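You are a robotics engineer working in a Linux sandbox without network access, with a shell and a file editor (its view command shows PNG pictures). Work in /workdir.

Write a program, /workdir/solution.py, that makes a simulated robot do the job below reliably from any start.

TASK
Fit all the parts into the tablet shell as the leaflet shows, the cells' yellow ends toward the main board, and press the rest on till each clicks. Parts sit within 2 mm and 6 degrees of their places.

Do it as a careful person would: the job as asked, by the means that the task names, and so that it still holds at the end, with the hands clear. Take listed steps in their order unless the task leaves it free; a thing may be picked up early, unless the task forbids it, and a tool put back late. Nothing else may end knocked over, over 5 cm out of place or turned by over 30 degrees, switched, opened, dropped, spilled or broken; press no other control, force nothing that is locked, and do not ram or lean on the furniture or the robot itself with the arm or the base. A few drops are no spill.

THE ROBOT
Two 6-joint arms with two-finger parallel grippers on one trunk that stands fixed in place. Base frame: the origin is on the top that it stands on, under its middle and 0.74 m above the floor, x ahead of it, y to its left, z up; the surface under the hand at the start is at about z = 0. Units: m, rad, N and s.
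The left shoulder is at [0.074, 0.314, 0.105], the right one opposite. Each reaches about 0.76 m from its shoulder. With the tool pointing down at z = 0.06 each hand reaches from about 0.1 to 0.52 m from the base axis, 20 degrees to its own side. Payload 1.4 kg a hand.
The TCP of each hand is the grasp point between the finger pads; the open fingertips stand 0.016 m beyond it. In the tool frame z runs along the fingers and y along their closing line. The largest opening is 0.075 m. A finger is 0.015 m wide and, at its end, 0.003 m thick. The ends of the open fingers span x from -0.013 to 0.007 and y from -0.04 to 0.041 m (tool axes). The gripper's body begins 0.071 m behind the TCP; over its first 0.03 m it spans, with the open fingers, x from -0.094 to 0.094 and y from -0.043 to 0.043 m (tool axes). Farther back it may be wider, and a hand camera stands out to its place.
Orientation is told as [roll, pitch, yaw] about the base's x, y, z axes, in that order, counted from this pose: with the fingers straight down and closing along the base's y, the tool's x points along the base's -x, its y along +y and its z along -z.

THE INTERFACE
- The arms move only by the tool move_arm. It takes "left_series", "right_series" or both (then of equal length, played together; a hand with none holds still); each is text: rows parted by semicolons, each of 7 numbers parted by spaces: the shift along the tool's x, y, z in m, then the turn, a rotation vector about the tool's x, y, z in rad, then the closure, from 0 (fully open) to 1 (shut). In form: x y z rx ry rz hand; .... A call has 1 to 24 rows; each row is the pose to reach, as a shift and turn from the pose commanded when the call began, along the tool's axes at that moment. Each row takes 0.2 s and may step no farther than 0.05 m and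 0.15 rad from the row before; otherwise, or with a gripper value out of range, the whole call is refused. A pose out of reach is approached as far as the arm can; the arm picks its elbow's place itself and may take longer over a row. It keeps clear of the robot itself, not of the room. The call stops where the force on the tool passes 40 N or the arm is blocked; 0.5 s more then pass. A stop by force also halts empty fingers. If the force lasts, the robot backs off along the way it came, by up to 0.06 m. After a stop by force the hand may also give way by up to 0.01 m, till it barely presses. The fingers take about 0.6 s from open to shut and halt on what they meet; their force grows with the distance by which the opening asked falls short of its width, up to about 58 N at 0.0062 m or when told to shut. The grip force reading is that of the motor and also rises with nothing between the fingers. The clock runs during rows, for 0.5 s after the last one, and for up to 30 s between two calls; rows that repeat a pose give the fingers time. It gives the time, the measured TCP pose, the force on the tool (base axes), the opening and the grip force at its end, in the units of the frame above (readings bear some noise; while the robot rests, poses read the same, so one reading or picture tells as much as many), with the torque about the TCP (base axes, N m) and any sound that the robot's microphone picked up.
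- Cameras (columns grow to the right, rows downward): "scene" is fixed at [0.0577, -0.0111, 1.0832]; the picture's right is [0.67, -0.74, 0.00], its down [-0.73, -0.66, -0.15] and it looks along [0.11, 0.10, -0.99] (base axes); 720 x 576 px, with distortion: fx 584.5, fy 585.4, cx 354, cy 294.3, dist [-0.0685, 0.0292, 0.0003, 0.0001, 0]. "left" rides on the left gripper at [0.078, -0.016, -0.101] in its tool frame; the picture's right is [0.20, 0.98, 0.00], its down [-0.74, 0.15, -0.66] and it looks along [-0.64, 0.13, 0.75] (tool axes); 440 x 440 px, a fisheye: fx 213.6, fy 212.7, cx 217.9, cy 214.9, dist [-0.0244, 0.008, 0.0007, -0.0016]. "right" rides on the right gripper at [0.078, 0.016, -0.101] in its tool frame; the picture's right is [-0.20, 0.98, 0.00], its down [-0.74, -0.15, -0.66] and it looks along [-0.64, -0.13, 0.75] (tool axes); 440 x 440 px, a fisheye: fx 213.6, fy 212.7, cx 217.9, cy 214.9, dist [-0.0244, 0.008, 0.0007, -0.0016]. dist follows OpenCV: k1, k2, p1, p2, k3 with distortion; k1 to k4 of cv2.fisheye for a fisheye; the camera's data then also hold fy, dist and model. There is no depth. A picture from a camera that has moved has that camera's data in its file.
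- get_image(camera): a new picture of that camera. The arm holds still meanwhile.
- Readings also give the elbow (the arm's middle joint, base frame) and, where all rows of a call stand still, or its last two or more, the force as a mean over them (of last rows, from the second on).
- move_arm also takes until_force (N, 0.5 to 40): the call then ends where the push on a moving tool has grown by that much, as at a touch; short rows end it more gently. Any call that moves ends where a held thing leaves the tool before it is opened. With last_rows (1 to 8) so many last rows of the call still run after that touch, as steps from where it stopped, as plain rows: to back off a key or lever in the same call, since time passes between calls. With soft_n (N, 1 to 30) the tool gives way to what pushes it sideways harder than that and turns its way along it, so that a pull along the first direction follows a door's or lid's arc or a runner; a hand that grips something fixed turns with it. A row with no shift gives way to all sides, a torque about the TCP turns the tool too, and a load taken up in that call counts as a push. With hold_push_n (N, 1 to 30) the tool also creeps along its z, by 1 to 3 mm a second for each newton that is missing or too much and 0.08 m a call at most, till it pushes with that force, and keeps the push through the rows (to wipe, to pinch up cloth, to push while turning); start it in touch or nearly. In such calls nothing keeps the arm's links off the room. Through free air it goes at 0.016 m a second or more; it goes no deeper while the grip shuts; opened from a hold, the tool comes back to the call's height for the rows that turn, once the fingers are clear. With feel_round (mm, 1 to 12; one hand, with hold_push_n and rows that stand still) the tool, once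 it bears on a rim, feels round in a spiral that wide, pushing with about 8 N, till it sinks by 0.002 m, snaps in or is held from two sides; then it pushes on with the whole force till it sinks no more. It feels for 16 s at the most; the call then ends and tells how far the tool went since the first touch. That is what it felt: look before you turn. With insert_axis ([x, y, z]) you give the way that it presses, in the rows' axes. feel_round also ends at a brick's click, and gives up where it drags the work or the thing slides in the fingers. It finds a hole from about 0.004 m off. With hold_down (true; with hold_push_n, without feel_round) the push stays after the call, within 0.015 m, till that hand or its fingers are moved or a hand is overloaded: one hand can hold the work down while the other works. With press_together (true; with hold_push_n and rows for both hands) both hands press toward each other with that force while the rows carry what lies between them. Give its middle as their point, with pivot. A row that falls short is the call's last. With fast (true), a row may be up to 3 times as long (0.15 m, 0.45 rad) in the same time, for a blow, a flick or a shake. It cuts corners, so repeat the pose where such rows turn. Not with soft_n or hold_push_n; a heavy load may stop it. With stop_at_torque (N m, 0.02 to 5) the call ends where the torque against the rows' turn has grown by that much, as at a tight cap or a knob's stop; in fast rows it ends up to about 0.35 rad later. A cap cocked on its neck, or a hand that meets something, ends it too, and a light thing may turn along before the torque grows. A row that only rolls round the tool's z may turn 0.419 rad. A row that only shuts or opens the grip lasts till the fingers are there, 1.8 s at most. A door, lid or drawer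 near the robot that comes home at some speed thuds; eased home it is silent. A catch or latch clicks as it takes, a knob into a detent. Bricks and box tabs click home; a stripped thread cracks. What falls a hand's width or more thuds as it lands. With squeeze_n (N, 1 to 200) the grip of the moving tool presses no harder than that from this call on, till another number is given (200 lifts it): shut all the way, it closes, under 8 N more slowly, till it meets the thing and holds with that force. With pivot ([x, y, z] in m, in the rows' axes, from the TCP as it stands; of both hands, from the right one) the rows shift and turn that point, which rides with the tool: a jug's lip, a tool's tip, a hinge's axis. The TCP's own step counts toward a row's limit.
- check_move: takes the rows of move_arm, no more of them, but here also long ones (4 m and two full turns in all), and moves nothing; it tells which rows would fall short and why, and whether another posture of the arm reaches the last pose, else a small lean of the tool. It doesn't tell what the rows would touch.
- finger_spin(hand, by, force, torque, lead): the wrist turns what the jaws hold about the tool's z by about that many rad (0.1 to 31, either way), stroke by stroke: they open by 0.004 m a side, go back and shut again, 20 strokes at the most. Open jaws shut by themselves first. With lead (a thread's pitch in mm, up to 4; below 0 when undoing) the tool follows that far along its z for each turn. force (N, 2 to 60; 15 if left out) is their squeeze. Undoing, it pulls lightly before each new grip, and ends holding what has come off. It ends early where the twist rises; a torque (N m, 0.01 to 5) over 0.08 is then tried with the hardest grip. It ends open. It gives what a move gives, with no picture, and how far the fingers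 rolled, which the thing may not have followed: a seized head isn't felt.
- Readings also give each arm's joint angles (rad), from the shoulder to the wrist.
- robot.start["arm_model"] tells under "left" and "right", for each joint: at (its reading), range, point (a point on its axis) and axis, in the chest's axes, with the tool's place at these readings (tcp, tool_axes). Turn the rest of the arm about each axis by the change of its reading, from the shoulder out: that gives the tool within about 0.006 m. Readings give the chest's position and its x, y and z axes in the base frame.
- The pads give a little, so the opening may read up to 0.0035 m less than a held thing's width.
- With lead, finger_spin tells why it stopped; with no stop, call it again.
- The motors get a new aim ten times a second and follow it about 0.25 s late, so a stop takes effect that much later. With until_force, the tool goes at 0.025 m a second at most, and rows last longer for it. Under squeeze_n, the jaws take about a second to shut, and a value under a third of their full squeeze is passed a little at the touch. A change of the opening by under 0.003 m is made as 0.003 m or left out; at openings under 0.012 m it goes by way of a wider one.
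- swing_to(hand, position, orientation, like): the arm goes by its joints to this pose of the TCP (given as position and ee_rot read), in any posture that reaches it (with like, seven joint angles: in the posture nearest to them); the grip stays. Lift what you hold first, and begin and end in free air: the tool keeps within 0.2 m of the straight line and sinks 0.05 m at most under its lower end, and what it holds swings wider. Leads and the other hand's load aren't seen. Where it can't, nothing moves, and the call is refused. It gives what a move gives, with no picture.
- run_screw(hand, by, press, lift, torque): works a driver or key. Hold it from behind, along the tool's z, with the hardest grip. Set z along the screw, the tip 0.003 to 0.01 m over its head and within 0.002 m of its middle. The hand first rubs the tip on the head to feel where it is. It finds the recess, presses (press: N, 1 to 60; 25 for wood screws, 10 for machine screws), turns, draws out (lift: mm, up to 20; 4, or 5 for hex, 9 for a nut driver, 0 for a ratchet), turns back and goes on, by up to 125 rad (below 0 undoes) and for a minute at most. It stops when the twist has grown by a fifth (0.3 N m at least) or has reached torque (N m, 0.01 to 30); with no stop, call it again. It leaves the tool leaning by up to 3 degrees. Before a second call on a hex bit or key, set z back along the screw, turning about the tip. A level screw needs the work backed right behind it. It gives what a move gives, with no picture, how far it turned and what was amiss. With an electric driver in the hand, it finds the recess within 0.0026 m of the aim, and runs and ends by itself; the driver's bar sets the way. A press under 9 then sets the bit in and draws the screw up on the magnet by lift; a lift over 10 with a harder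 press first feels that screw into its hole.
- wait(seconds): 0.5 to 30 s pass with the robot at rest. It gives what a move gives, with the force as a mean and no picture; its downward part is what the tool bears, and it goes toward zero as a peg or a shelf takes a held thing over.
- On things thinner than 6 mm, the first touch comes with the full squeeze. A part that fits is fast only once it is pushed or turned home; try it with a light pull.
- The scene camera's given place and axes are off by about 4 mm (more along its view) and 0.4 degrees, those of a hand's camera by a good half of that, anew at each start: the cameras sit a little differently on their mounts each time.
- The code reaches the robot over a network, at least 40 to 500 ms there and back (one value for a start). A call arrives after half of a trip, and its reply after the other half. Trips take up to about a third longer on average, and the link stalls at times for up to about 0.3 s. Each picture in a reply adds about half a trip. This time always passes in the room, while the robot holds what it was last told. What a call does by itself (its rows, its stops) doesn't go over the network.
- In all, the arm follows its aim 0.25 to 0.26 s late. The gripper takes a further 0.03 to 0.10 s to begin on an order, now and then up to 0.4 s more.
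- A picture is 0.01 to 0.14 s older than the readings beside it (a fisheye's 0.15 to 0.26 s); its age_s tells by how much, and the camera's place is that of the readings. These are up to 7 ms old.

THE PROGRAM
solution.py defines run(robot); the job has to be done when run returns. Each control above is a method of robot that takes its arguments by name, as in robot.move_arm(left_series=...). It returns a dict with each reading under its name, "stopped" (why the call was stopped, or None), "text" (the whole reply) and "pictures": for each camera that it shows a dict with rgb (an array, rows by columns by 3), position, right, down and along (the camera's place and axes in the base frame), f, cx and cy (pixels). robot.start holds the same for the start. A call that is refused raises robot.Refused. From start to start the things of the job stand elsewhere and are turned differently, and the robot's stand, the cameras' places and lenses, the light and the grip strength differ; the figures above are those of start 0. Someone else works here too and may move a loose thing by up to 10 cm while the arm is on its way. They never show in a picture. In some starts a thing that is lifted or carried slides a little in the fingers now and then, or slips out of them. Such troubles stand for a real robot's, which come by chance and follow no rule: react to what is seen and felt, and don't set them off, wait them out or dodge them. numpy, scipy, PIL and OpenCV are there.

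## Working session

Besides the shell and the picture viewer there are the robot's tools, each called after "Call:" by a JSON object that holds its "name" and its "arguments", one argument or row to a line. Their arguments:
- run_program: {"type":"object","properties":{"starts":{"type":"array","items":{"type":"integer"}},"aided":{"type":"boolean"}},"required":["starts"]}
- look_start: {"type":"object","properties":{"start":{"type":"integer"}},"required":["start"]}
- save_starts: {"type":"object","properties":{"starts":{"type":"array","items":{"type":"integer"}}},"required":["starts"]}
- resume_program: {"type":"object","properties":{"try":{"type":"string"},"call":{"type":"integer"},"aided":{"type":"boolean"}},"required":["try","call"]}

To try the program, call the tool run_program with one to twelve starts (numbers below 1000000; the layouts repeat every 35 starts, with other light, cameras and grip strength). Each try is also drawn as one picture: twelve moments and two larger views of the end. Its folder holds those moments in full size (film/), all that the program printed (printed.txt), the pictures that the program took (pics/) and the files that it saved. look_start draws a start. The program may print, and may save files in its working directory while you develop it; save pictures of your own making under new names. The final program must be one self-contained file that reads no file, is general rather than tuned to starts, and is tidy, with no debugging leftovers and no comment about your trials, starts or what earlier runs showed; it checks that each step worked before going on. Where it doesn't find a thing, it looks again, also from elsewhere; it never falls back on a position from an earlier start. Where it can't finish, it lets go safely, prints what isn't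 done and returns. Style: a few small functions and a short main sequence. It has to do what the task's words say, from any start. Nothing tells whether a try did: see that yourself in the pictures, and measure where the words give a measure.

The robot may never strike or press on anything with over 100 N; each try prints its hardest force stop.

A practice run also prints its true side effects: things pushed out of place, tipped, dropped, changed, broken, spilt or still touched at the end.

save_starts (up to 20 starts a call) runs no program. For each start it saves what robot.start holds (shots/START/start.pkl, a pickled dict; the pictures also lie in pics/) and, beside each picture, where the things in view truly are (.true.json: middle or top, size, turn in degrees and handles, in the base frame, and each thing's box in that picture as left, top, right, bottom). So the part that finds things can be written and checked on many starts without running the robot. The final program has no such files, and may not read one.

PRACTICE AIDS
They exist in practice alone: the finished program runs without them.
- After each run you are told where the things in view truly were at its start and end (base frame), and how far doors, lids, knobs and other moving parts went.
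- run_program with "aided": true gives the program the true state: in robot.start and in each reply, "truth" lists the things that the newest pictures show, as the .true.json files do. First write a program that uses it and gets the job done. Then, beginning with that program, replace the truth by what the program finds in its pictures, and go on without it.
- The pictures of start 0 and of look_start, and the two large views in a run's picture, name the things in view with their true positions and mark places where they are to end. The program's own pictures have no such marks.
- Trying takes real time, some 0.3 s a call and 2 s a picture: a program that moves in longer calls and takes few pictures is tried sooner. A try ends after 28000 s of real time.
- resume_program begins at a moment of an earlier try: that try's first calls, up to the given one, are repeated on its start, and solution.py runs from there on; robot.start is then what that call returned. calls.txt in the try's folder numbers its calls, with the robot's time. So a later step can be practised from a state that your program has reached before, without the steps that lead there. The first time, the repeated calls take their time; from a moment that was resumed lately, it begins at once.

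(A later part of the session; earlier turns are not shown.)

```bash
cd /workdir && ls && ls src dev exp && wc -l src/*.py && cat build.py && cat exp/main.py exp/late.py
```

```text
build.py
dev
ed.py
exp
lg.py
pics
runs
shots
solution.py
src
start0
tab.py
v
dev:
D.pkl
allcams.pkl
cal.py
cal2.py
calib.py
cam0.py
core.py
dv.py
found.pkl
fr2.pkl
fric.pkl
kin0.py
layouts.py
models.py
ov.py
rl.py
setd.py
shellcams.pkl
snaps.py
t1.py
t10.py
t11.py
t12.py
t13.py
t14.py
t15.py
t16.py
t16b.py
t17.py
t18.py
t19.py
t2.py
t20.py
t21.py
t22.py
t23.py
t24.py
t25.py
t26.py
t27.py
t28.py
t29.py
t3.py
t30.py
t31.py
t32.py
t4.py
t40.py
t41.py
t42.py
t43.py
t44.py
t5.py
t6.py
t7.py
t8.py
t9.py
vis.py

exp:
common.py
e1.py
e2.py
e3.py
e4.py
e5.py
e6.py
grips.py
lab.py
late.py
main.py
reach.py

src:
p1_geometry.py
p2_shapes.py
p3_belief.py
p4_vision.py
p4b_search.py
p5_arm.py
p6_bench.py
p7_plan.py
p8_job.py
  101 src/p1_geometry.py
   72 src/p2_shapes.py
   77 src/p3_belief.py
  274 src/p4_vision.py
   58 src/p4b_search.py
  239 src/p5_arm.py
  241 src/p6_bench.py
  128 src/p7_plan.py
  184 src/p8_job.py
 1374 total
import sys,glob
core=''.join(open(f).read() for f in sorted(glob.glob('/workdir/src/p*.py')))
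open('/workdir/dev/core.py','w').write(core)
if len(sys.argv)>1:
    open('/workdir/solution.py','w').write(core+'\n\n'+''.join(open(f).read() for f in sys.argv[1:]))
import pickle,traceback,os
np.set_printoptions(precision=2,suppress=True,linewidth=220)
class Logged:
    def __init__(s,robot): s.robot=robot; s.start=robot.start; s.Refused=robot.Refused; s.calls=[]; s.t=0; s.fits=[]; s.out=open('log.txt','w',buffering=1)
    def __getattr__(s,name):
        def call(**k):
            try: r=getattr(s.robot,name)(**k)
            except s.Refused as e: s.calls.append((name,k,str(e))); raise
            s.t=r.get('t',s.t); s.calls.append((name,k,{a:b for a,b in r.items() if a!='pictures'}))
            for p in r.get('pictures',{}).values(): p['call']=len(s.calls)
            x=[l for l in r['text'].split('\n') if l and not l.startswith(('left_','right_','chest','t:','taken')) and 'joints allow' not in l and 'went since' not in l and l!='heard: snap' and not l.startswith(('every row','stops so far','hardest press'))]
            if x: note('   !',name,str(x)[:300])
            return r
        return call
def note(*a): print('%4d %4d'%(len(LOG.calls),LOG.t),*a,file=LOG.out)
def record(what,view,sk,name,*a):
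    if sk is None: return
    LOG.fits.append((what,{k:v for k,v in view.picture.items() if k!='rgb'},view.camera.gain,view.camera.pose(),name,a,[(getattr(b,'name','finger'),b.slot.start,b.pose(),getattr(b.parent,'name',None if b.parent is None else 'tool'),b.local) for b in sk.bodies]))
    LOG.last=LOG.__dict__.get('last',[]); print('            .',what,name,*['%.2f'%x if abs(x)<1.01 else '%.0f'%x for x in a],file=LOG.out)
job=run
def run(robot):
    global LOG; LOG=Logged(robot)
    try: job(LOG)
    except Exception: note(traceback.format_exc())
    finally: note('END cpu',time.process_time()); pickle.dump((LOG.calls,LOG.fits),open('log.pkl','wb'))
LEAFLET=['board','charger','cell','longcan','shortcan','longrib','shortrib','spreader']
```

```bash
cd /workdir && cat src/p1*.py src/p2*.py src/p3*.py
```

```text
import copy
import itertools
import re
import time

import cv2
import numpy as np
from numpy.linalg import inv, norm
from scipy import fft
from scipy.spatial.transform import Rotation

MM = 1e-3


# ---------------------------------------------------------------- geometry

def frame(shift=(0, 0, 0), turn=(0, 0, 0)):
    """4 x 4 pose from a shift and a rotation vector or matrix."""
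    pose = np.eye(4)
    pose[:3, :3] = turn if np.ndim(turn) == 2 else cv2.Rodrigues(np.array(turn, float))[0]
    pose[:3, 3] = shift
    return pose


def flat(x=0, y=0, z=0, yaw=0):
    return frame((x, y, z), (0, 0, yaw))


def twist(pose):
    """Shift and rotation vector of any number of poses."""
    turn = Rotation.from_matrix(pose[..., :3, :3].reshape(-1, 3, 3)).as_rotvec()
    return np.concatenate([pose[..., :3, 3], turn.reshape(*pose.shape[:-2], 3)], -1)


def untwist(step):
    return frame(step[:3], step[3:])


def apply(pose, points):
    return np.asarray(points) @ pose[:3, :3].T + pose[:3, 3]


def unit(v):
    return v / (norm(v, axis=-1, keepdims=True) + 1e-12)


def adjoint(pose):
    matrix = np.zeros((6, 6))
    matrix[:3, :3] = matrix[3:, 3:] = pose[:3, :3]
    matrix[:3, 3:] = np.cross(pose[:3, 3], pose[:3, :3].T).T
    return matrix


def heading(pose):
    return np.arctan2(pose[1, 0], pose[0, 0])


def raised(pose, by):
    return flat(z=by) @ pose


YCC = np.array([[1 / 3, 1 / 3, 1 / 3], [.5, -.5, 0], [.25, .25, -.5]])


class Solid:
    """Convex solid between two rings of corners (mm), painted (red, green, blue, spread).

    edges names those to look for in pictures: t(op), b(ottom), v(ertical)."""

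    def __init__(self, low, high, top, side=None, edges='tbv'):
        low, high = np.array(low) * MM, np.array(high) * MM
        next_low, next_high = np.roll(low, -1, 0), np.roll(high, -1, 0)
        self.corners = np.r_[low, high]
        self.normals = np.r_[[[0, 0, 1], [0, 0, -1]], unit(np.cross(next_low - low, high - low))]
        self.offsets = (self.normals @ self.corners.T).max(1)
        side = side or (*(.6 * np.array(top[:3])), .7 * top[3] + 12)
        paint = np.array([top] + [side] * (len(low) + 1), float)
        self.paint = np.c_[paint[:, :3] @ YCC.T, paint[:, 3]]
        self.face = np.minimum(np.arange(len(paint)), 5 if len(low) == 4 else 2)
        ends = {'t': (high, next_high), 'b': (low, next_low), 'v': (low, high)}
        self.edges = np.concatenate([np.stack(ends[k], 1) for k in edges] + [np.zeros((0, 2, 3))])

    def moved(self, pose):
        solid = copy.copy(self)
        solid.corners, solid.offsets = apply(pose, self.corners), self.offsets + self.normals @ pose[:3, 3]
        return solid


def outline(width, length, radius=0):
    if not radius:
        return np.array([[1, 1], [-1, 1], [-1, -1], [1, -1]]) * (width / 2, length / 2)
    angle = (np.arange(16) + .5) * np.pi / 8
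    ring = np.c_[np.cos(angle), np.sin(angle)]
    return np.sign(ring) * (width / 2 - radius, length / 2 - radius) + 1.013 * radius * ring


def box(x, y, width, length, bottom, top, paint, side=None, radius=0, edges=None):
    ring = outline(width, length, radius) + (x, y)
    if edges is None:
        edges = 'tb' if top - bottom > 2.5 else 't'
    return Solid(np.c_[ring, [bottom] * len(ring)], np.c_[ring, [top] * len(ring)], paint, side, edges)


# ---------------------------------------------------------------- shapes (dev: parametrised)
ALU=(130,130,137,35); PATCH=(88,88,93,12); BLACK=(38,38,40,10); ORANGE=(215,105,40,20); WHITE=(180,183,183,15); STEEL=(150,148,145,60)
GOLD=(190,160,70,40); BLUE=(35,50,100,20); GREEN=(35,85,55,18); FILM=(190,110,40,20); COPPER=(170,85,40,35); YELLOW=(205,160,45,20); PAPER=(205,203,195,20); DARK=(55,54,54,12); MESH=(115,112,112,25)
RUBBER=(45,44,43,10)
D=dict(floor=18,rim=3.6,sw=244,sh=164,guide_h=2,guide_t=1.5,clear=.35,cellx=40,celly=-14,spx=99,spy=48,camx=70,camy=50,boardy=48,chy=-67,inset=1,
       clampx=128,clampy=45,clampw=12,clamph=30,clampz=2,wall=2.5,rib=1.3,bguide=3.1,plate=10,platew=275,plateh=139,
       tr=6.36,tw=170,th=236,tz=5.21,ped=12,pinset=3,lcx=42,lcy=75,lsy=-15,lky=-85,tw2=170,th2=236,rbx=-22,rby=93,rhx=-25,rhy=37,rcy=-13,rcx=5,rchx=-47.5,rchy=-81,rsx=18,rlx=65.5,rly=54,
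       sp_h=5.52,sp_mw=14.4,sp_mh=20.5,lc_h=6.08,lc_H=7.59,lc_d=11.21,sc_h=5.04,sc_H=6.66,sc_d=7.82,mo_h=4.55,mo_d=4.99,can_h=2.16,hs_h=1,
       rb_w=10,rb_h=2,rb_p=8,rb_f=1.,rb_f0=.5,ch_t=1.84,ch_bx=17.93,ch_bw=6.22,ch_bh=11.2,ch_bz=4.42,ch_uw=8.98,ch_uh=6.79,ch_uy=-4.5,ch_uz=4.79,ch_cy=3.97,ch_cw=11.78,ch_ch=5.1,ch_cz=5,
       ce_h=4.87,ce_lw=53.97,ce_l0=-32.2,ce_l1=24.1,ce_y0=23.92,ce_y1=32.4,ce_yw=53.54,ce_wy=-19.48,ce_wh=8.26,mb_t=1.36,mb_lx=-24,mb_sx=22,mb_fy=5.9,mb_fz=2.79,mb_fw=2.2,mb_cx=40,mb_cy=-11.58,mb_cw=11.77,mb_ch=5.49,mb_cz=3.78,mb_fi=0,mb_gw=9.24,mb_gh=2.08)
FINGER=np.array([(-5.3,5.35,.3,2.75,-.8),(-16.7,5.45,.2,5.05,-13.9),(-30.1,5.7,1.1,7.5,-28.2),(-42.4,5.9,4.2,28.5,-78.8)])
def finger_shape(side):
    rings=[np.c_[outline(x1-x0,y1-y0)+((x0+x1)/2,side*(y0+y1)/2),[z]*4] for x0,x1,y0,y1,z in FINGER]
    shape=[Solid(low,high,RUBBER,RUBBER,edges) for high,low,edges in zip(rings,rings[1:],('tv','v','v'))]
    for solid in shape: solid.face[:]=0
    shape[-1].edges[:,0]=shape[-1].edges.mean(1)
    return shape
def shell_shape(D=D):
    g=type('G',(),D); z=g.floor
    S=[box(0,0,g.platew,g.plateh,0,g.plate,(55,53,53,12),edges='t'),box(0,0,g.sw,g.sh,z-2,z,ALU,radius=10,edges='')]
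    for s in (-1,1):
        S+=[box(s*(g.sw-g.wall)/2,0,g.wall,g.sh-20,z-2,z+g.rim,ALU,edges='t'),box(0,s*(g.sh-g.wall)/2,g.sw-20,g.wall,z-2,z+g.rim,ALU,edges='t')]
        S+=[box(s*g.clampx,t*g.clampy,g.clampw,g.clamph,g.plate,z+g.clampz,ORANGE,edges='t') for t in (-1,1)]
    seats=[(s*g.cellx,g.celly,55,66) for s in (-1,1)]+[(s*g.spx,t*g.spy,20,34) for s in (-1,1) for t in (-1,1)]
    seats+=[(-g.camx,g.camy,15,15),(g.camx,g.camy,11,11),(-g.spx,0,12,12),(0,g.chy,44,16),(0,g.boardy,104,32)]
    S+=[box(x,g.boardy,8,28,z,z+g.rib,ALU) for x in (-44,0,44)]
    for x,y,w,h in seats:
        S.append(box(x,y,w-2*g.inset,h-2*g.inset,z,z+.05,PATCH))
        a,b=w/2+g.clear,h/2+g.clear; t=g.guide_t; la,lb=min(7,w*.3),min(7,h*.3); top=z+(g.guide_h if w<100 else g.bguide)
        for sx in (-1,1):
            for sy in (-1,1):
                S+=[box(x+sx*(a+t-(la+t)/2),y+sy*(b+t/2),la+t,t,z,top,BLACK,BLACK,edges='t'),box(x+sx*(a+t/2),y+sy*(b-lb/2),t,lb,z,top,BLACK,BLACK,edges='t')]
    return S
SIZE=dict(speaker=(20,34),large=(15,15),small=(11,11),motor=(12,12),cell=(55,66),board=(104,32),charger=(44,16),longcan=(30,16),shortcan=(22,16),longrib=(12,108),shortrib=(12,30),spreader=(80,18))
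def stands(D=D):
    g=type('G',(),D)
    return dict(trayL=[('cell',s*g.lcx,g.lcy,0) for s in (-1,1)]+[('speaker',x,g.lsy,0) for x in (-66,-22,22,66)]+[('motor',-50,g.lky,0),('large',0,g.lky,0),('small',50,g.lky,0)],
      trayR=[('board',g.rbx,g.rby,0),('spreader',g.rhx,g.rhy,0),('longcan',g.rcx,g.rcy,0),('shortcan',g.rcx-60,g.rcy,0),('charger',g.rchx,g.rchy,180),('shortrib',g.rsx,g.rchy,0),('shortrib',g.rsx+44,g.rchy,0),('longrib',g.rlx,g.rly,0)])
def part_shape(kind,D=D,at=(0,0,0),sg=1):
    g=type('G',(),D)
    def b(x,y,w,h,z0,z1,*a,r=0,**k): return box(sg*x+at[0],sg*y+at[1],w,h,z0+at[2],z1+at[2],*a,radius=r,**k)
    def ribbon(L): return [b(0,0,g.rb_w,L-2*g.rb_p,g.rb_f0,g.rb_f,FILM)]+[b(0,s*(L-g.rb_p)/2,12,g.rb_p,0,g.rb_h,STEEL,STEEL,edges='tb') for s in (-1,1)]
    def can(w): return [b(0,0,w,16,0,g.can_h,STEEL,STEEL,edges='tb')]
    def socket(x,y,w,h,z0,z1): return [b(x,y,w,h,z0,z1,BLACK),b(x,y,g.mb_gw,g.mb_gh,z1,z1+.05,GOLD)]
    def fence(x,w): return [b(x,g.mb_fy,w-2*g.mb_fi,16-2*g.mb_fi,g.mb_t,g.mb_fz,STEEL),b(x,g.mb_fy,w-2*g.mb_fi-2*g.mb_fw,16-2*g.mb_fi-2*g.mb_fw,g.mb_fz,g.mb_fz+.05,BLACK)]
    return dict(speaker=lambda:[b(0,0,20,34,0,g.sp_h,DARK,BLACK),b(0,0,g.sp_mw,g.sp_mh,g.sp_h,g.sp_h+.05,MESH)],
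      large=lambda:[b(0,0,15,15,0,g.lc_h,STEEL),b(0,0,g.lc_d,g.lc_d,g.lc_h,g.lc_H,BLACK,BLACK,r=g.lc_d/2)],
      small=lambda:[b(0,0,11,11,0,g.sc_h,STEEL),b(0,0,g.sc_d,g.sc_d,g.sc_h,g.sc_H,BLACK,BLACK,r=g.sc_d/2)],
      motor=lambda:[b(0,0,12,12,0,g.mo_h,GOLD,r=6),b(0,0,g.mo_d,g.mo_d,g.mo_h,g.mo_h+.3,BLACK,r=g.mo_d/2)],
      longcan=lambda:can(30),shortcan=lambda:can(22),spreader=lambda:[b(0,0,80,18,0,g.hs_h,COPPER)],
      longrib=lambda:ribbon(108),shortrib=lambda:ribbon(30),
      charger=lambda:[b(0,0,44,16,0,g.ch_t,BLUE),b(0,g.ch_uy,g.ch_uw,g.ch_uh,g.ch_t,g.ch_uz,STEEL)]+[b(s*g.ch_bx,0,g.ch_bw,g.ch_bh,g.ch_t,g.ch_bz,DARK) for s in (-1,1)]+socket(0,g.ch_cy,g.ch_cw,g.ch_ch,g.ch_t,g.ch_cz),
      cell=lambda:[b(0,0,55,66,0,g.ce_h,STEEL,STEEL,edges='b'),b(0,(g.ce_l0+g.ce_l1)/2,g.ce_lw,g.ce_l1-g.ce_l0,g.ce_h,g.ce_h+.05,DARK,DARK),b(0,(g.ce_y0+g.ce_y1)/2,g.ce_yw,g.ce_y1-g.ce_y0,g.ce_h,g.ce_h+.1,YELLOW,YELLOW),b(0,g.ce_wy,g.ce_lw,g.ce_wh,g.ce_h,g.ce_h+.1,PAPER,PAPER)],
      board=lambda:[b(0,0,104,32,0,g.mb_t,GREEN)]+fence(g.mb_lx,30)+fence(g.mb_sx,22)+sum([socket(s*g.mb_cx,g.mb_cy,g.mb_cw,g.mb_ch,g.mb_t,g.mb_cz) for s in (-1,0,1)],[]))[kind]()
def tray_shape(name,D=D,full=False):
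    g=type('G',(),D); w,h=(g.tw,g.th) if name=='trayL' else (g.tw2,g.th2)
    S=[box(0,0,w,h,0,g.tz,WHITE,radius=g.tr,edges='t')]
    for k,x,y,a in stands(D)[name]:
        S.append(box(x,y,SIZE[k][0]-2*g.pinset,SIZE[k][1]-2*g.pinset,g.tz,g.ped,WHITE))
        if full and k not in ('cell','board'): S+=part_shape(k,D,(x,y,g.ped),-1 if a else 1)
    return S

SHAPES={k:part_shape(k) for k in SIZE}; SHAPES.update(shell=shell_shape(),trayL=tray_shape('trayL'),trayR=tray_shape('trayR'))
STANDS=stands()
SEATS=dict(board=[(0,48,19.3)],charger=[(0,-67,18)],cell=[(-40,-14,18),(40,-14,18)],motor=[(-99,0,18)],large=[(-70,50,18)],small=[(70,50,18)],speaker=[(s*99,t*48,18) for s in(-1,1) for t in(-1,1)],
  longcan=[(-24,54,22)],shortcan=[(22,54,22)],longrib=[(0,-13.3,23)],shortrib=[(-40,25.5,23),(40,25.5,23)],spreader=[(0,54,24)])
GRIPPED=dict(board=(0,32,1.5),charger=(0,16,1.5),cell=(55,66,4.8),motor=(12,12,4),large=(15,15,5),small=(11,11,4.5),speaker=(20,34,6),longcan=(30,16,2),shortcan=(22,16,2),longrib=(10,0,1),shortrib=(10,0,1),spreader=(0,18,1))
PRESS=dict(charger=[(-9,0),(9,0)],longrib=[(0,0),(0,50),(0,-50)],shortrib=[(0,11)],board=[(0,0),(-44,4),(44,4)],spreader=[(0,0),(-24,0),(22,0)])

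SYMMETRY=dict(speaker=2,large=4,small=4,motor=40,longcan=2,shortcan=2,longrib=2,shortrib=2,spreader=2)


# ---------------------------------------------------------------- belief

class World:
    """One Kalman filter over the poses of all bodies, each told relative to its parent."""

    def __init__(self):
        self.bodies, self.cov = [], np.zeros((0, 0))

    def jacobian(self, body, reference=None):
        """How the state moves a body, in its own axes, relative to another."""
        matrix, back = np.zeros((6, len(self.cov))), inv(body.pose())
        for sign, end in ((1, body), (-1, reference)):
            for link in end.chain() if end else []:
                matrix[:, link.slot] += sign * adjoint(back @ link.pose()) @ link.basis
        return matrix

    def shift(self, change):
        for body in self.bodies:
            if change[body.slot].any():
                body.nudge(change[body.slot])

    def tie(self, body, reference, pose, spread):
        """Take in that a body has this pose relative to another; false if that is not believable."""
        slopes, miss = self.jacobian(body, reference), twist(inv(body.seen_from(reference)) @ pose)
        weight = inv(slopes @ self.cov @ slopes.T + np.diag(np.square(spread)) * MM ** 2)
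        if miss @ weight @ miss > 40:
            return False
        gain = self.cov @ slopes.T @ weight
        self.shift(gain @ miss)
        self.cov = self.cov - gain @ slopes @ self.cov
        return True

    def save(self):
        return self.cov.copy(), [dict(vars(body)) for body in self.bodies]

    def restore(self, saved):
        self.cov = saved[0].copy()
        for body, fields in zip(self.bodies, saved[1]):
            vars(body).update(fields)


class Body:
    basis = np.eye(6)

    def __init__(self, world, parent, local, spread, solids=()):
        self.world, self.solids = world, solids
        self.slot = slice(len(world.cov), len(world.cov) + 6)
        world.cov = np.pad(world.cov, (0, 6))
        world.bodies.append(self)
        self.put(parent, local, spread)

    def put(self, parent, local, spread):
        """Forget what was known; spread is along and about the body's axes (mm, mrad)."""
        self.parent, self.local = parent, local
        self.world.cov[self.slot] = self.world.cov[:, self.slot] = 0
        self.loosen(spread)

    def loosen(self, spread):
        self.world.cov[self.slot, self.slot] += np.diag(np.square(spread)) * MM ** 2

    def nudge(self, step):
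        self.local = self.local @ untwist(step)

    def pose(self):
        return self.parent.pose() @ self.local if self.parent else self.local

    def seen_from(self, other):
        return inv(other.pose()) @ self.pose()

    def chain(self):
        return (self.parent.chain() if self.parent else []) + [self]


class Camera(Body):
    gain = None
```

```bash
cd /workdir && cat src/p4_*.py src/p4b*.py
```

```text
# ---------------------------------------------------------------- fitting shapes to a picture

TAPS = np.arange(-4., 5)
SPOTS = (np.arange(-19, 19) + .5) / 3
BLUR = np.exp(-.5 * ((TAPS[:, None] - SPOTS) / .9) ** 2).astype(np.float32)
BLUR /= BLUR.sum(1, keepdims=True)
RIDGE = (BLUR[:, 1:] + BLUR[:, :-1]) / 2
BEND = np.diff(BLUR)
CROSS = np.array([(-1, 0, 0), (0, -1, 0), (0, 0, 0), (0, 1, 0), (1, 0, 0)])
STAGES = [(6, .5, (2.5, 2, 1.5, 1.2, 1, .7, .7)), (3, .25, (1, .7, .7, .5, .5)), (2, .25, (.5, .4, .4, .4))]


def directions(image):
    """Per pixel, the doubled angle of the edge there as a vector, at most 1 long."""
    soft = cv2.GaussianBlur(image, (0, 0), .7)
    gx, gy = cv2.Sobel(soft, -1, 1, 0) / 8, cv2.Sobel(soft, -1, 0, 1) / 8
    weight = 1 / ((gx * gx + gy * gy).sum(2) + 25)
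    return np.dstack([(gx * gx - gy * gy).sum(2) * weight, 2 * (gx * gy).sum(2) * weight])


class View:
    """A picture in brightness and two colour differences, with its lens."""

    def __init__(self, picture, camera):
        self.picture, self.camera, self.focal, self.known = picture, camera, picture['f'], None
        rgb = picture['rgb'].astype(np.float32)
        self.free = np.zeros(rgb.shape[:2], np.uint8)
        self.free[2:-2, 2:-2] = 1
        if picture['model'] == 'fisheye':
            v, u = np.indices(self.free.shape)
            gripper = (v > 290) & (abs(u - picture['cx']) < 135)
            self.free[gripper | (np.hypot(u - picture['cx'], v - picture['cy']) > 219)] = 0
        if camera.gain is None:
            light = rgb[self.free > 0]
            low, high = np.percentile(light.min(1), (60, 90))
            camera.gain = np.median(light[(low <= light.min(1)) & (light.min(1) <= high)], 0) / 182
        self.ycc = (rgb / camera.gain @ YCC.T).astype(np.float32)
        self.lines = directions(self.ycc * np.float32([1, 1.5, 1.5])) * self.free[..., None]

    def project(self, points):
        lens, (x, y, z) = self.picture, np.moveaxis(points, -1, 0)
        d = lens['dist']
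        if lens['model'] == 'fisheye':
            r = np.hypot(x, y) + 1e-12
            angle = np.minimum(np.arctan2(r, z), 1.7)
            q = angle * angle
            k = angle * (1 + q * (d[0] + q * (d[1] + q * (d[2] + q * d[3])))) / r
            u, v = x * k, y * k
        else:
            x, y = x / np.maximum(z, MM), y / np.maximum(z, MM)
            q = np.minimum(x * x + y * y, 1.2)
            k = 1 + q * (d[0] + q * (d[1] + q * d[4]))
            u = x * k + 2 * d[2] * x * y + d[3] * (q + 2 * x * x)
            v = y * k + 2 * d[3] * x * y + d[2] * (q + 2 * y * y)
        return np.stack([lens['f'] * u + lens['cx'], lens['fy'] * v + lens['cy']], -1).astype(np.float32)

    def sample(self, image, points, how=cv2.INTER_LINEAR):
        return cv2.remap(image, self.project(points), None, how)


class Sketch:
    """Solids as a camera sees them."""

    def __init__(self, view, bodies):
        self.view, self.bodies = view, bodies
        back = inv(view.camera.pose())
        self.poses = [back @ body.pose() for body in bodies]
        self.solids = [(b, solid) for b, body in enumerate(bodies) for solid in body.solids]
        self.paints = np.concatenate([[ANY]] + [solid.paint for _, solid in self.solids]).astype(np.float32)
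        self.solid_of = np.concatenate([[-1]] + [[k] * len(s.paint) for k, (_, s) in enumerate(self.solids)])
        self.body_of = np.array([b for b, _ in self.solids] + [-1])[self.solid_of]
        self.cones = []
        for b, solid in self.solids:
            corners = unit(apply(self.poses[b], solid.corners))
            axis = unit(corners.sum(0))
            self.cones.append((axis, np.arccos(min(1, (corners @ axis).min()))))

    def cast(self, rays, slack):
        """Face and depth that each ray meets; rays come in bundles slack px wide."""
        middle, rays, first = unit(rays[:, rays.shape[1] // 2]), rays.astype(np.float32), 1
        depth, face = np.full(rays.shape[:2], np.inf, np.float32), np.zeros(rays.shape[:2], int)
        for (b, solid), (axis, cone) in zip(self.solids, self.cones):
            near = np.flatnonzero(middle @ axis > np.cos(min(3, cone + slack / self.view.focal)))
            normals = solid.normals @ self.poses[b][:3, :3].T
            offsets = (solid.offsets + normals @ self.poses[b][:3, 3]).astype(np.float32)[:, None, None]
            front = offsets[:, 0, 0] < 0
            if len(near) and front.any():
                along = np.tensordot(normals.astype(np.float32), rays[near], (1, 2))
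                enter = offsets[front] / np.minimum(along[front], -1e-9)
                leave = (offsets[~front] / np.maximum(along[~front], 1e-9)).min(0)
                hit = enter.max(0)
                i, j = np.nonzero((hit < leave) & (hit < depth[near]))
                depth[near[i], j] = hit[i, j]
                face[near[i], j] = first + solid.face[front][enter[:, i, j].argmax(0)]
            first += len(solid.paint)
        return face, depth

    def trace(self, wanted):
        """Spread points over the wanted bodies' visible edges; false if there are none."""
        view = self.view
        lines = [apply(self.poses[b], s.edges[:None if self.bodies[b] in wanted else 0]) for b, s in self.solids]
        solid = np.repeat(np.arange(len(lines)), [len(line) for line in lines])
        lines = np.concatenate(lines)
        span = norm(unit(lines[:, 0]) - unit(lines[:, 1]), axis=1) * view.focal
        count = np.where(span < 1.5, 0, np.maximum(1, np.round(span / np.clip(span / 8, 3, 8)))).astype(int)
        i = np.repeat(np.arange(len(lines)), count)
        share = (np.arange(len(i)) - np.repeat(np.cumsum(count) - count, count) + .5) / count[i]
        run = lines[i, 1] - lines[i, 0]
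        self.points = lines[i, 0] + run * share[:, None]
        self.across, self.length, solid = unit(np.cross(self.points, run)), span[i] / count[i], solid[i]
        if len(solid):
            keep = view.sample(view.free, self.rays(TAPS[[0, -1]]), cv2.INTER_NEAREST).all(1)
            self.points, self.across, self.length, solid = (a[keep] for a in (self.points, self.across, self.length, solid))
        if len(solid):
            face, depth = self.cast(self.rays(np.array([-.1, .1])), 2)
            own = (self.solid_of[face] == solid[:, None]) & (abs(depth.T - norm(self.points, axis=1)).T < 2 * MM)
            keep = (face[:, 0] != face[:, 1]) & own.any(1)
            self.points, self.across, self.length, solid = (a[keep] for a in (self.points, self.across, self.length, solid))
        self.owner = np.array([b for b, _ in self.solids])[solid]
        self.used, self.which = np.unique(self.owner, return_inverse=True)
        return len(solid) > 0

    def rays(self, pixels):
        return unit(self.points)[:, None] + self.across[:, None] * pixels[:, None] / self.view.focal

    def motions(self, world):
        """How the state moves each traced body, in the camera's axes."""
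        return np.concatenate([adjoint(self.poses[b]) @ world.jacobian(self.bodies[b], self.view.camera)
                               for b in self.used])

    def slopes(self, way):
        """How those motions move each point the given way in the picture (px)."""
        rows = np.zeros((len(way), len(self.used), 6))
        scale = self.view.focal / norm(self.points, axis=1)[:, None]
        rows[np.arange(len(way)), self.which] = np.c_[way, np.cross(self.points, way)] * scale
        return rows.reshape(len(way), -1)

    def expect(self):
        """Mean colours across each edge point, and the weights of brightness and of hue."""
        face, depth = self.cast(self.rays(SPOTS), 8)
        paint = self.paints[face]
        mean = BLUR @ paint[..., :3]
        faces = BLUR @ ((face[:, :, None] == face[:, None]) * paint[..., 3:] ** 2) @ BLUR.T
        self.contrast = mean.var(1).sum(-1) + np.trace(faces, 0, 1, 2) / len(TAPS) - faces.mean((1, 2))
        front = self.body_of[np.where(depth[:, 1:] < depth[:, :-1], face[:, 1:], face[:, :-1])]
        jump = (face[:, 1:] != face[:, :-1]) * (abs(np.diff(paint[..., 0])) + paint[:, 1:, 3] + paint[:, :-1, 3])
        faces += (RIDGE * (jump * np.where(front != self.owner[:, None], 2, .1))[:, None] ** 2) @ RIDGE.T
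        faces += (BEND * (SOFT * jump[:, None]) ** 2) @ BEND.T
        shade, grain = np.exp(-.5 * ((TAPS[:, None] - TAPS) / 4) ** 2), 6 * np.eye(len(TAPS))
        level, hue = mean[..., :1], mean[..., 1:]
        bright = faces + .04 * level @ level.transpose(0, 2, 1) + .01 * level.mean(1)[:, None] ** 2 * shade + grain
        tint = .1 * faces + .05 * hue @ hue.transpose(0, 2, 1) + 9 * shade + grain
        return mean, inv(bright).astype(np.float32), inv(tint).astype(np.float32)

    def compare(self, reach, step):
        """Likelihood of each edge point lying at each shift across its edge."""
        view, (mean, bright, tint) = self.view, self.expect()
        rays = self.rays(np.arange(TAPS[0] - reach, TAPS[-1] + reach + 1e-6, step))
        along = np.cross(unit(self.points), self.across)[:, None] / view.focal
        seen = sum(view.sample(view.ycc, rays + side * along, cv2.INTER_CUBIC) for side in (-.8, .8)) / 2
        self.shifts = np.arange(-reach, reach + 1e-6, step)
        seen = seen[:, np.arange(len(self.shifts))[:, None] + np.round((TAPS - TAPS[0]) / step).astype(int)]
        miss = seen - mean[:, None]
        cost = sum(((miss[..., c] @ w) * miss[..., c]).sum(-1) for c, w in enumerate((bright, tint, tint)))
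        contrast = np.minimum(seen.var(2).sum(-1), np.minimum(self.contrast / 4, CAP)[:, None])
        self.like = ((contrast + 20) / (cost + 12)) ** 6
        self.like /= self.like.max(1, keepdims=True)
        self.colours = seen[:, len(self.shifts) // 2].mean(1), mean.mean(1)

    def pull(self, shift, sigma):
        """Slope and curvature of each point's blurred log-likelihood, outliers discounted."""
        miss = (self.shifts - shift[:, None]) / sigma
        mass = self.like * np.exp(-.5 * miss * miss)
        total = mass.sum(1) + 1e-9
        inlier = total / (total + .2 * sigma / (self.shifts[1] - self.shifts[0]) * self.like.mean(1))
        mean = (mass * miss).sum(1) / total
        self.good = inlier * np.clip(1 - (mass * miss * miss).sum(1) / total + mean * mean, .1, 1)
        return inlier * mean / sigma, self.good / sigma ** 2

    def support(self, *bodies):
        """Share of the bodies' edge points that lie on a matching edge, and their number."""
        own = np.isin(self.owner, [b for b, body in enumerate(self.bodies) if body in bodies])
        return (self.good[own] > .3).sum() / (own.sum() + 1), own.sum()

    def novelty(self, body, known):
        """Share of a body's matched edges that is left after those that another sketch explains as well."""
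        hidden = Sketch(self.view, [body]).cast(known.rays(np.array([-1., 0, 1])), 3)[0].any(1)
        return max(0, 1 - known.length @ (hidden & (known.good > .3)) / (self.length @ (self.good > .3) + 1))

    def likeness(self, body):
        """How much of the body's visible surface, and of its worst large patch, has its colours; and how much is visible."""
        view, b = self.view, self.bodies.index(body)
        corners, ticks = np.concatenate([solid.corners for solid in body.solids]), np.linspace(.05, .95, 20)
        grid = corners.min(0) + np.ptp(corners, axis=0) * [(x, y, .8) for x in ticks for y in ticks]
        rays = unit(apply(self.poses[b], grid))[:, None] + CROSS / view.focal
        face = self.cast(rays, 3)[0]
        middle, inside = face[:, 2], view.sample(view.free, rays, cv2.INTER_NEAREST).all(1)
        shown = (self.body_of[face] == b).all(1) & inside
        if shown.sum() < 20:
            return 0, 0
        seen, face = view.sample(view.ycc, rays)[shown, 2], face[shown]
        paint, blend = self.paints[face].mean(1), self.paints[face].std(1)
        light = np.clip(seen[:, :1] / paint[:, :1], .4, 1.5)
        hue = norm(seen[:, 1:] - light * paint[:, 1:3], axis=1) - norm(blend[:, 1:3], axis=1)
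        alike = hue < 10 + .4 * light[:, 0] * norm(paint[:, 1:3], axis=1)
        alike &= abs(seen[:, 0] - paint[:, 0]) < 10 + 1.8 * paint[:, 3] + .3 * paint[:, 0] + blend[:, 0]
        count = np.bincount(face[:, 2])
        worst = min((np.bincount(face[:, 2], alike) / np.maximum(count, 1))[count >= 16], default=1)
        colour = ((seen * paint[:, :3])[:, 1:].sum(1).mean() + 25) / ((light * paint[:, 1:3] ** 2).sum(1).mean() + 25)
        return alike.mean() * min(1, .2 + 2 * worst) * np.clip(2 * colour, 0, 1), (self.body_of[middle] == b).mean() * inside.mean()


def rough_fit(world, sketch, state, tries=1200):
    """Draw poses from their uncertainty and close in on those whose edges run along the picture's."""
    view, motions, sight = sketch.view, sketch.motions(world), unit(sketch.points)
    along, pixels = np.cross(sight, sketch.across), view.project(sight)
    value, vector = np.linalg.eigh(motions @ world.cov @ motions.T)
    vector, size = vector[:, value > 1e-10], np.sqrt(value[value > 1e-10])
    steps = [view.project(sight + way / view.focal) - pixels for way in (sketch.across, along)]
    flow = sum(step[:, :, None] * (sketch.slopes(way) @ (vector * size))[:, None]
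               for step, way in zip(steps, (sketch.across, along))).reshape(2 * len(sight), -1)
    angle = 2 * np.arctan2(steps[1][:, 1], steps[1][:, 0])
    want = -np.c_[np.cos(angle), np.sin(angle)].astype(np.float32)
    now = vector.T @ motions @ state / size
    mean, cov, best = now, np.eye(len(now)), now[None]
    for _ in range(8):
        spread = np.sqrt((flow @ cov * flow).sum() / len(flow))
        if spread < 1:
            break
        draws = np.r_[best[:1], RANDOM.multivariate_normal(mean, cov, tries, method='eigh')]
        spots = ((draws - now) @ flow.T).reshape(len(draws), -1, 2).astype(np.float32) + pixels
        lines = cv2.GaussianBlur(view.lines, (0, 0), np.clip(spread / 4, 1, 5))
        score = np.einsum('hij,ij->h', cv2.remap(lines, spots, None, cv2.INTER_NEAREST), want)
        best = draws[np.argsort(-score)[:tries // 50]]
        mean, cov = best.mean(0), .15 * cov + 1.2 * np.atleast_2d(np.cov(best.T))
    return world.cov @ motions.T @ (vector / size) @ best[:5].mean(0)


def fit(world, view, bodies, wanted, rough=1, stages=STAGES):
    """Update the belief so that the wanted bodies' edges match the picture; the other bodies only hide them."""
    state = np.zeros(len(world.cov))
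    for stage in [None] * rough + stages:
        sketch = Sketch(view, bodies)
        if not sketch.trace(wanted):
            world.shift(-state)
            return None
        if stage is None:
            new = rough_fit(world, sketch, state)
        else:
            sketch.compare(*stage[:2])
            motions, slopes = sketch.motions(world), sketch.slopes(sketch.across)
            gain, now, shift = world.cov @ motions.T, motions @ state, np.zeros(len(slopes))
            prior = motions @ gain
            for sigma in stage[2]:
                slope, weight = sketch.pull(shift, sigma)
                info = TRUST * (slopes.T * weight) @ slopes
                solve = inv(np.eye(len(prior)) + info @ prior)
                answer = solve @ (TRUST * slopes.T @ (slope + weight * shift) + info @ now)
                shift = slopes @ (prior @ answer - now)
            new = gain @ answer
        world.shift(new - state)
        state = new
    world.cov -= gain @ solve @ info @ gain.T
    world.cov = (world.cov + world.cov.T) / 2
    sketch.shift = shift
    return sketch


TRUST = .3
SOFT, CAP = 2., 100
ANY = (120, 0, 0, 70)
RANDOM = np.random.default_rng(0)


# ---------------------------------------------------------------- searching a picture

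def top_view(view, centre, reach, pitch, height):
    """The picture laid onto a level square, and where it shows anything."""
    ticks = (np.arange(4 * round(reach / pitch)) - .5) * pitch / 2 - reach
    grid = np.stack(np.broadcast_arrays(centre[0] + ticks, centre[1] + ticks[:, None], height), -1)
    points = apply(inv(view.camera.pose()), grid)
    shown = view.sample(view.free, points, cv2.INTER_NEAREST) * (unit(points)[..., 2] > .3)
    image = cv2.resize(view.sample(view.ycc, points), None, None, .5, .5, cv2.INTER_AREA)
    return image, cv2.erode(shown, np.ones((7, 7)))[::2, ::2].astype(np.float32)


def stencil(solids, yaw, pitch):
    """Colours of the solids from above, their weights, and the edges' directions."""
    half = int(max(norm(solid.corners[:, :2], axis=1).max() for solid in solids) / pitch) + 3
    image = np.zeros((6 * half + 3, 6 * half + 3, 5), np.float32)
    faces = np.zeros(image.shape[:2], np.uint8)
    solids = sorted(solids, key=lambda solid: solid.offsets[0])
    for k, solid in enumerate(solids):
        ring = apply(flat(yaw=yaw), solid.corners[len(solid.corners) // 2:])[:, :2] * 3 / pitch + 3 * half + 1
        cv2.fillConvexPoly(faces, np.round(ring * 16).astype(np.int32), k + 1, cv2.LINE_8, 4)
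    paints = np.array([(0, 0, 0, 0, 0)] + [(*solid.paint[0], 1) for solid in solids], np.float32)
    image = paints[faces]
    colour, spread, cover = [cv2.resize(image[..., c], None, None, 1 / 3, 1 / 3, cv2.INTER_AREA) for c in (slice(3), 3, 4)]
    colour, spread = colour / np.maximum(cover, .1)[..., None], spread / np.maximum(cover, .1)
    unrest = (cv2.dilate(colour, None) - cv2.erode(colour, None)).max(2)
    weight = (cover > .99) / (spread ** 2 + (unrest / 4) ** 2 + 150)
    return colour, weight / weight.sum(), directions(np.dstack([colour * cover[..., None], 60 * cover]))


def search(view, solids, centre, reach, pitch, height, yaws=(0, 2 * np.pi), most=20):
    """The likeliest level poses of a shape within reach of a place, by its edges and colours."""
    top = max(solid.offsets[0] for solid in solids)
    size = max(norm(solid.corners[:, :2], axis=1).max() for solid in solids)
    reach = round((reach + size) / pitch) * pitch
    image, shown = top_view(view, centre, reach, pitch, height + top)
    scale, shape = np.float32([1, 2, 2]), [fft.next_fast_len(len(image), True)] * 2
    spectrum = lambda layers: fft.rfft2(np.moveaxis(layers, 2, 0).astype(np.float32), shape)
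    layers = np.dstack([directions(image), image * scale, ((image * scale) ** 2).sum(2), shown]) * shown[..., None]
    layers, best, angle = spectrum(layers), np.full(shape, -9.), np.zeros(shape)
    for yaw in np.arange(*yaws, min(.2, 1.6 * pitch / size)):
        colour, weight, lines = stencil(solids, yaw, pitch)
        colour, half = colour * scale, len(weight) // 2
        own = spectrum(np.dstack([lines / norm(lines, axis=2).sum(), colour * weight[..., None], weight,
                                  (colour ** 2).sum(2) * weight])).conj()
        both = own * layers
        sums = [both[:2].sum(0), both[2:5].sum(0), both[5], both[6], own[5] * layers[6]]
        edges, cross, seen, drawn, share = np.roll(fft.irfft2(np.array(sums), shape), (half, half), (1, 2))
        light = np.clip(cross / np.maximum(drawn, 1), .6, 1.5)
        cost = np.maximum(0, seen / light ** 2 - 2 * cross / light + drawn) / np.maximum(share, .01)
        score = edges - cost / (cost + 1500) - (share < .5)
        angle[score > best], best = yaw, np.maximum(score, best)
    peaks = np.argwhere((best == cv2.dilate(best, np.ones((7, 7)))) & (best > -.6))
    peaks = sorted(map(tuple, peaks), key=lambda peak: -best[peak])[:most]
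    return [(best[v, u], flat(centre[0] + u * pitch - reach, centre[1] + v * pitch - reach, height, angle[v, u]))
            for v, u in peaks]
```

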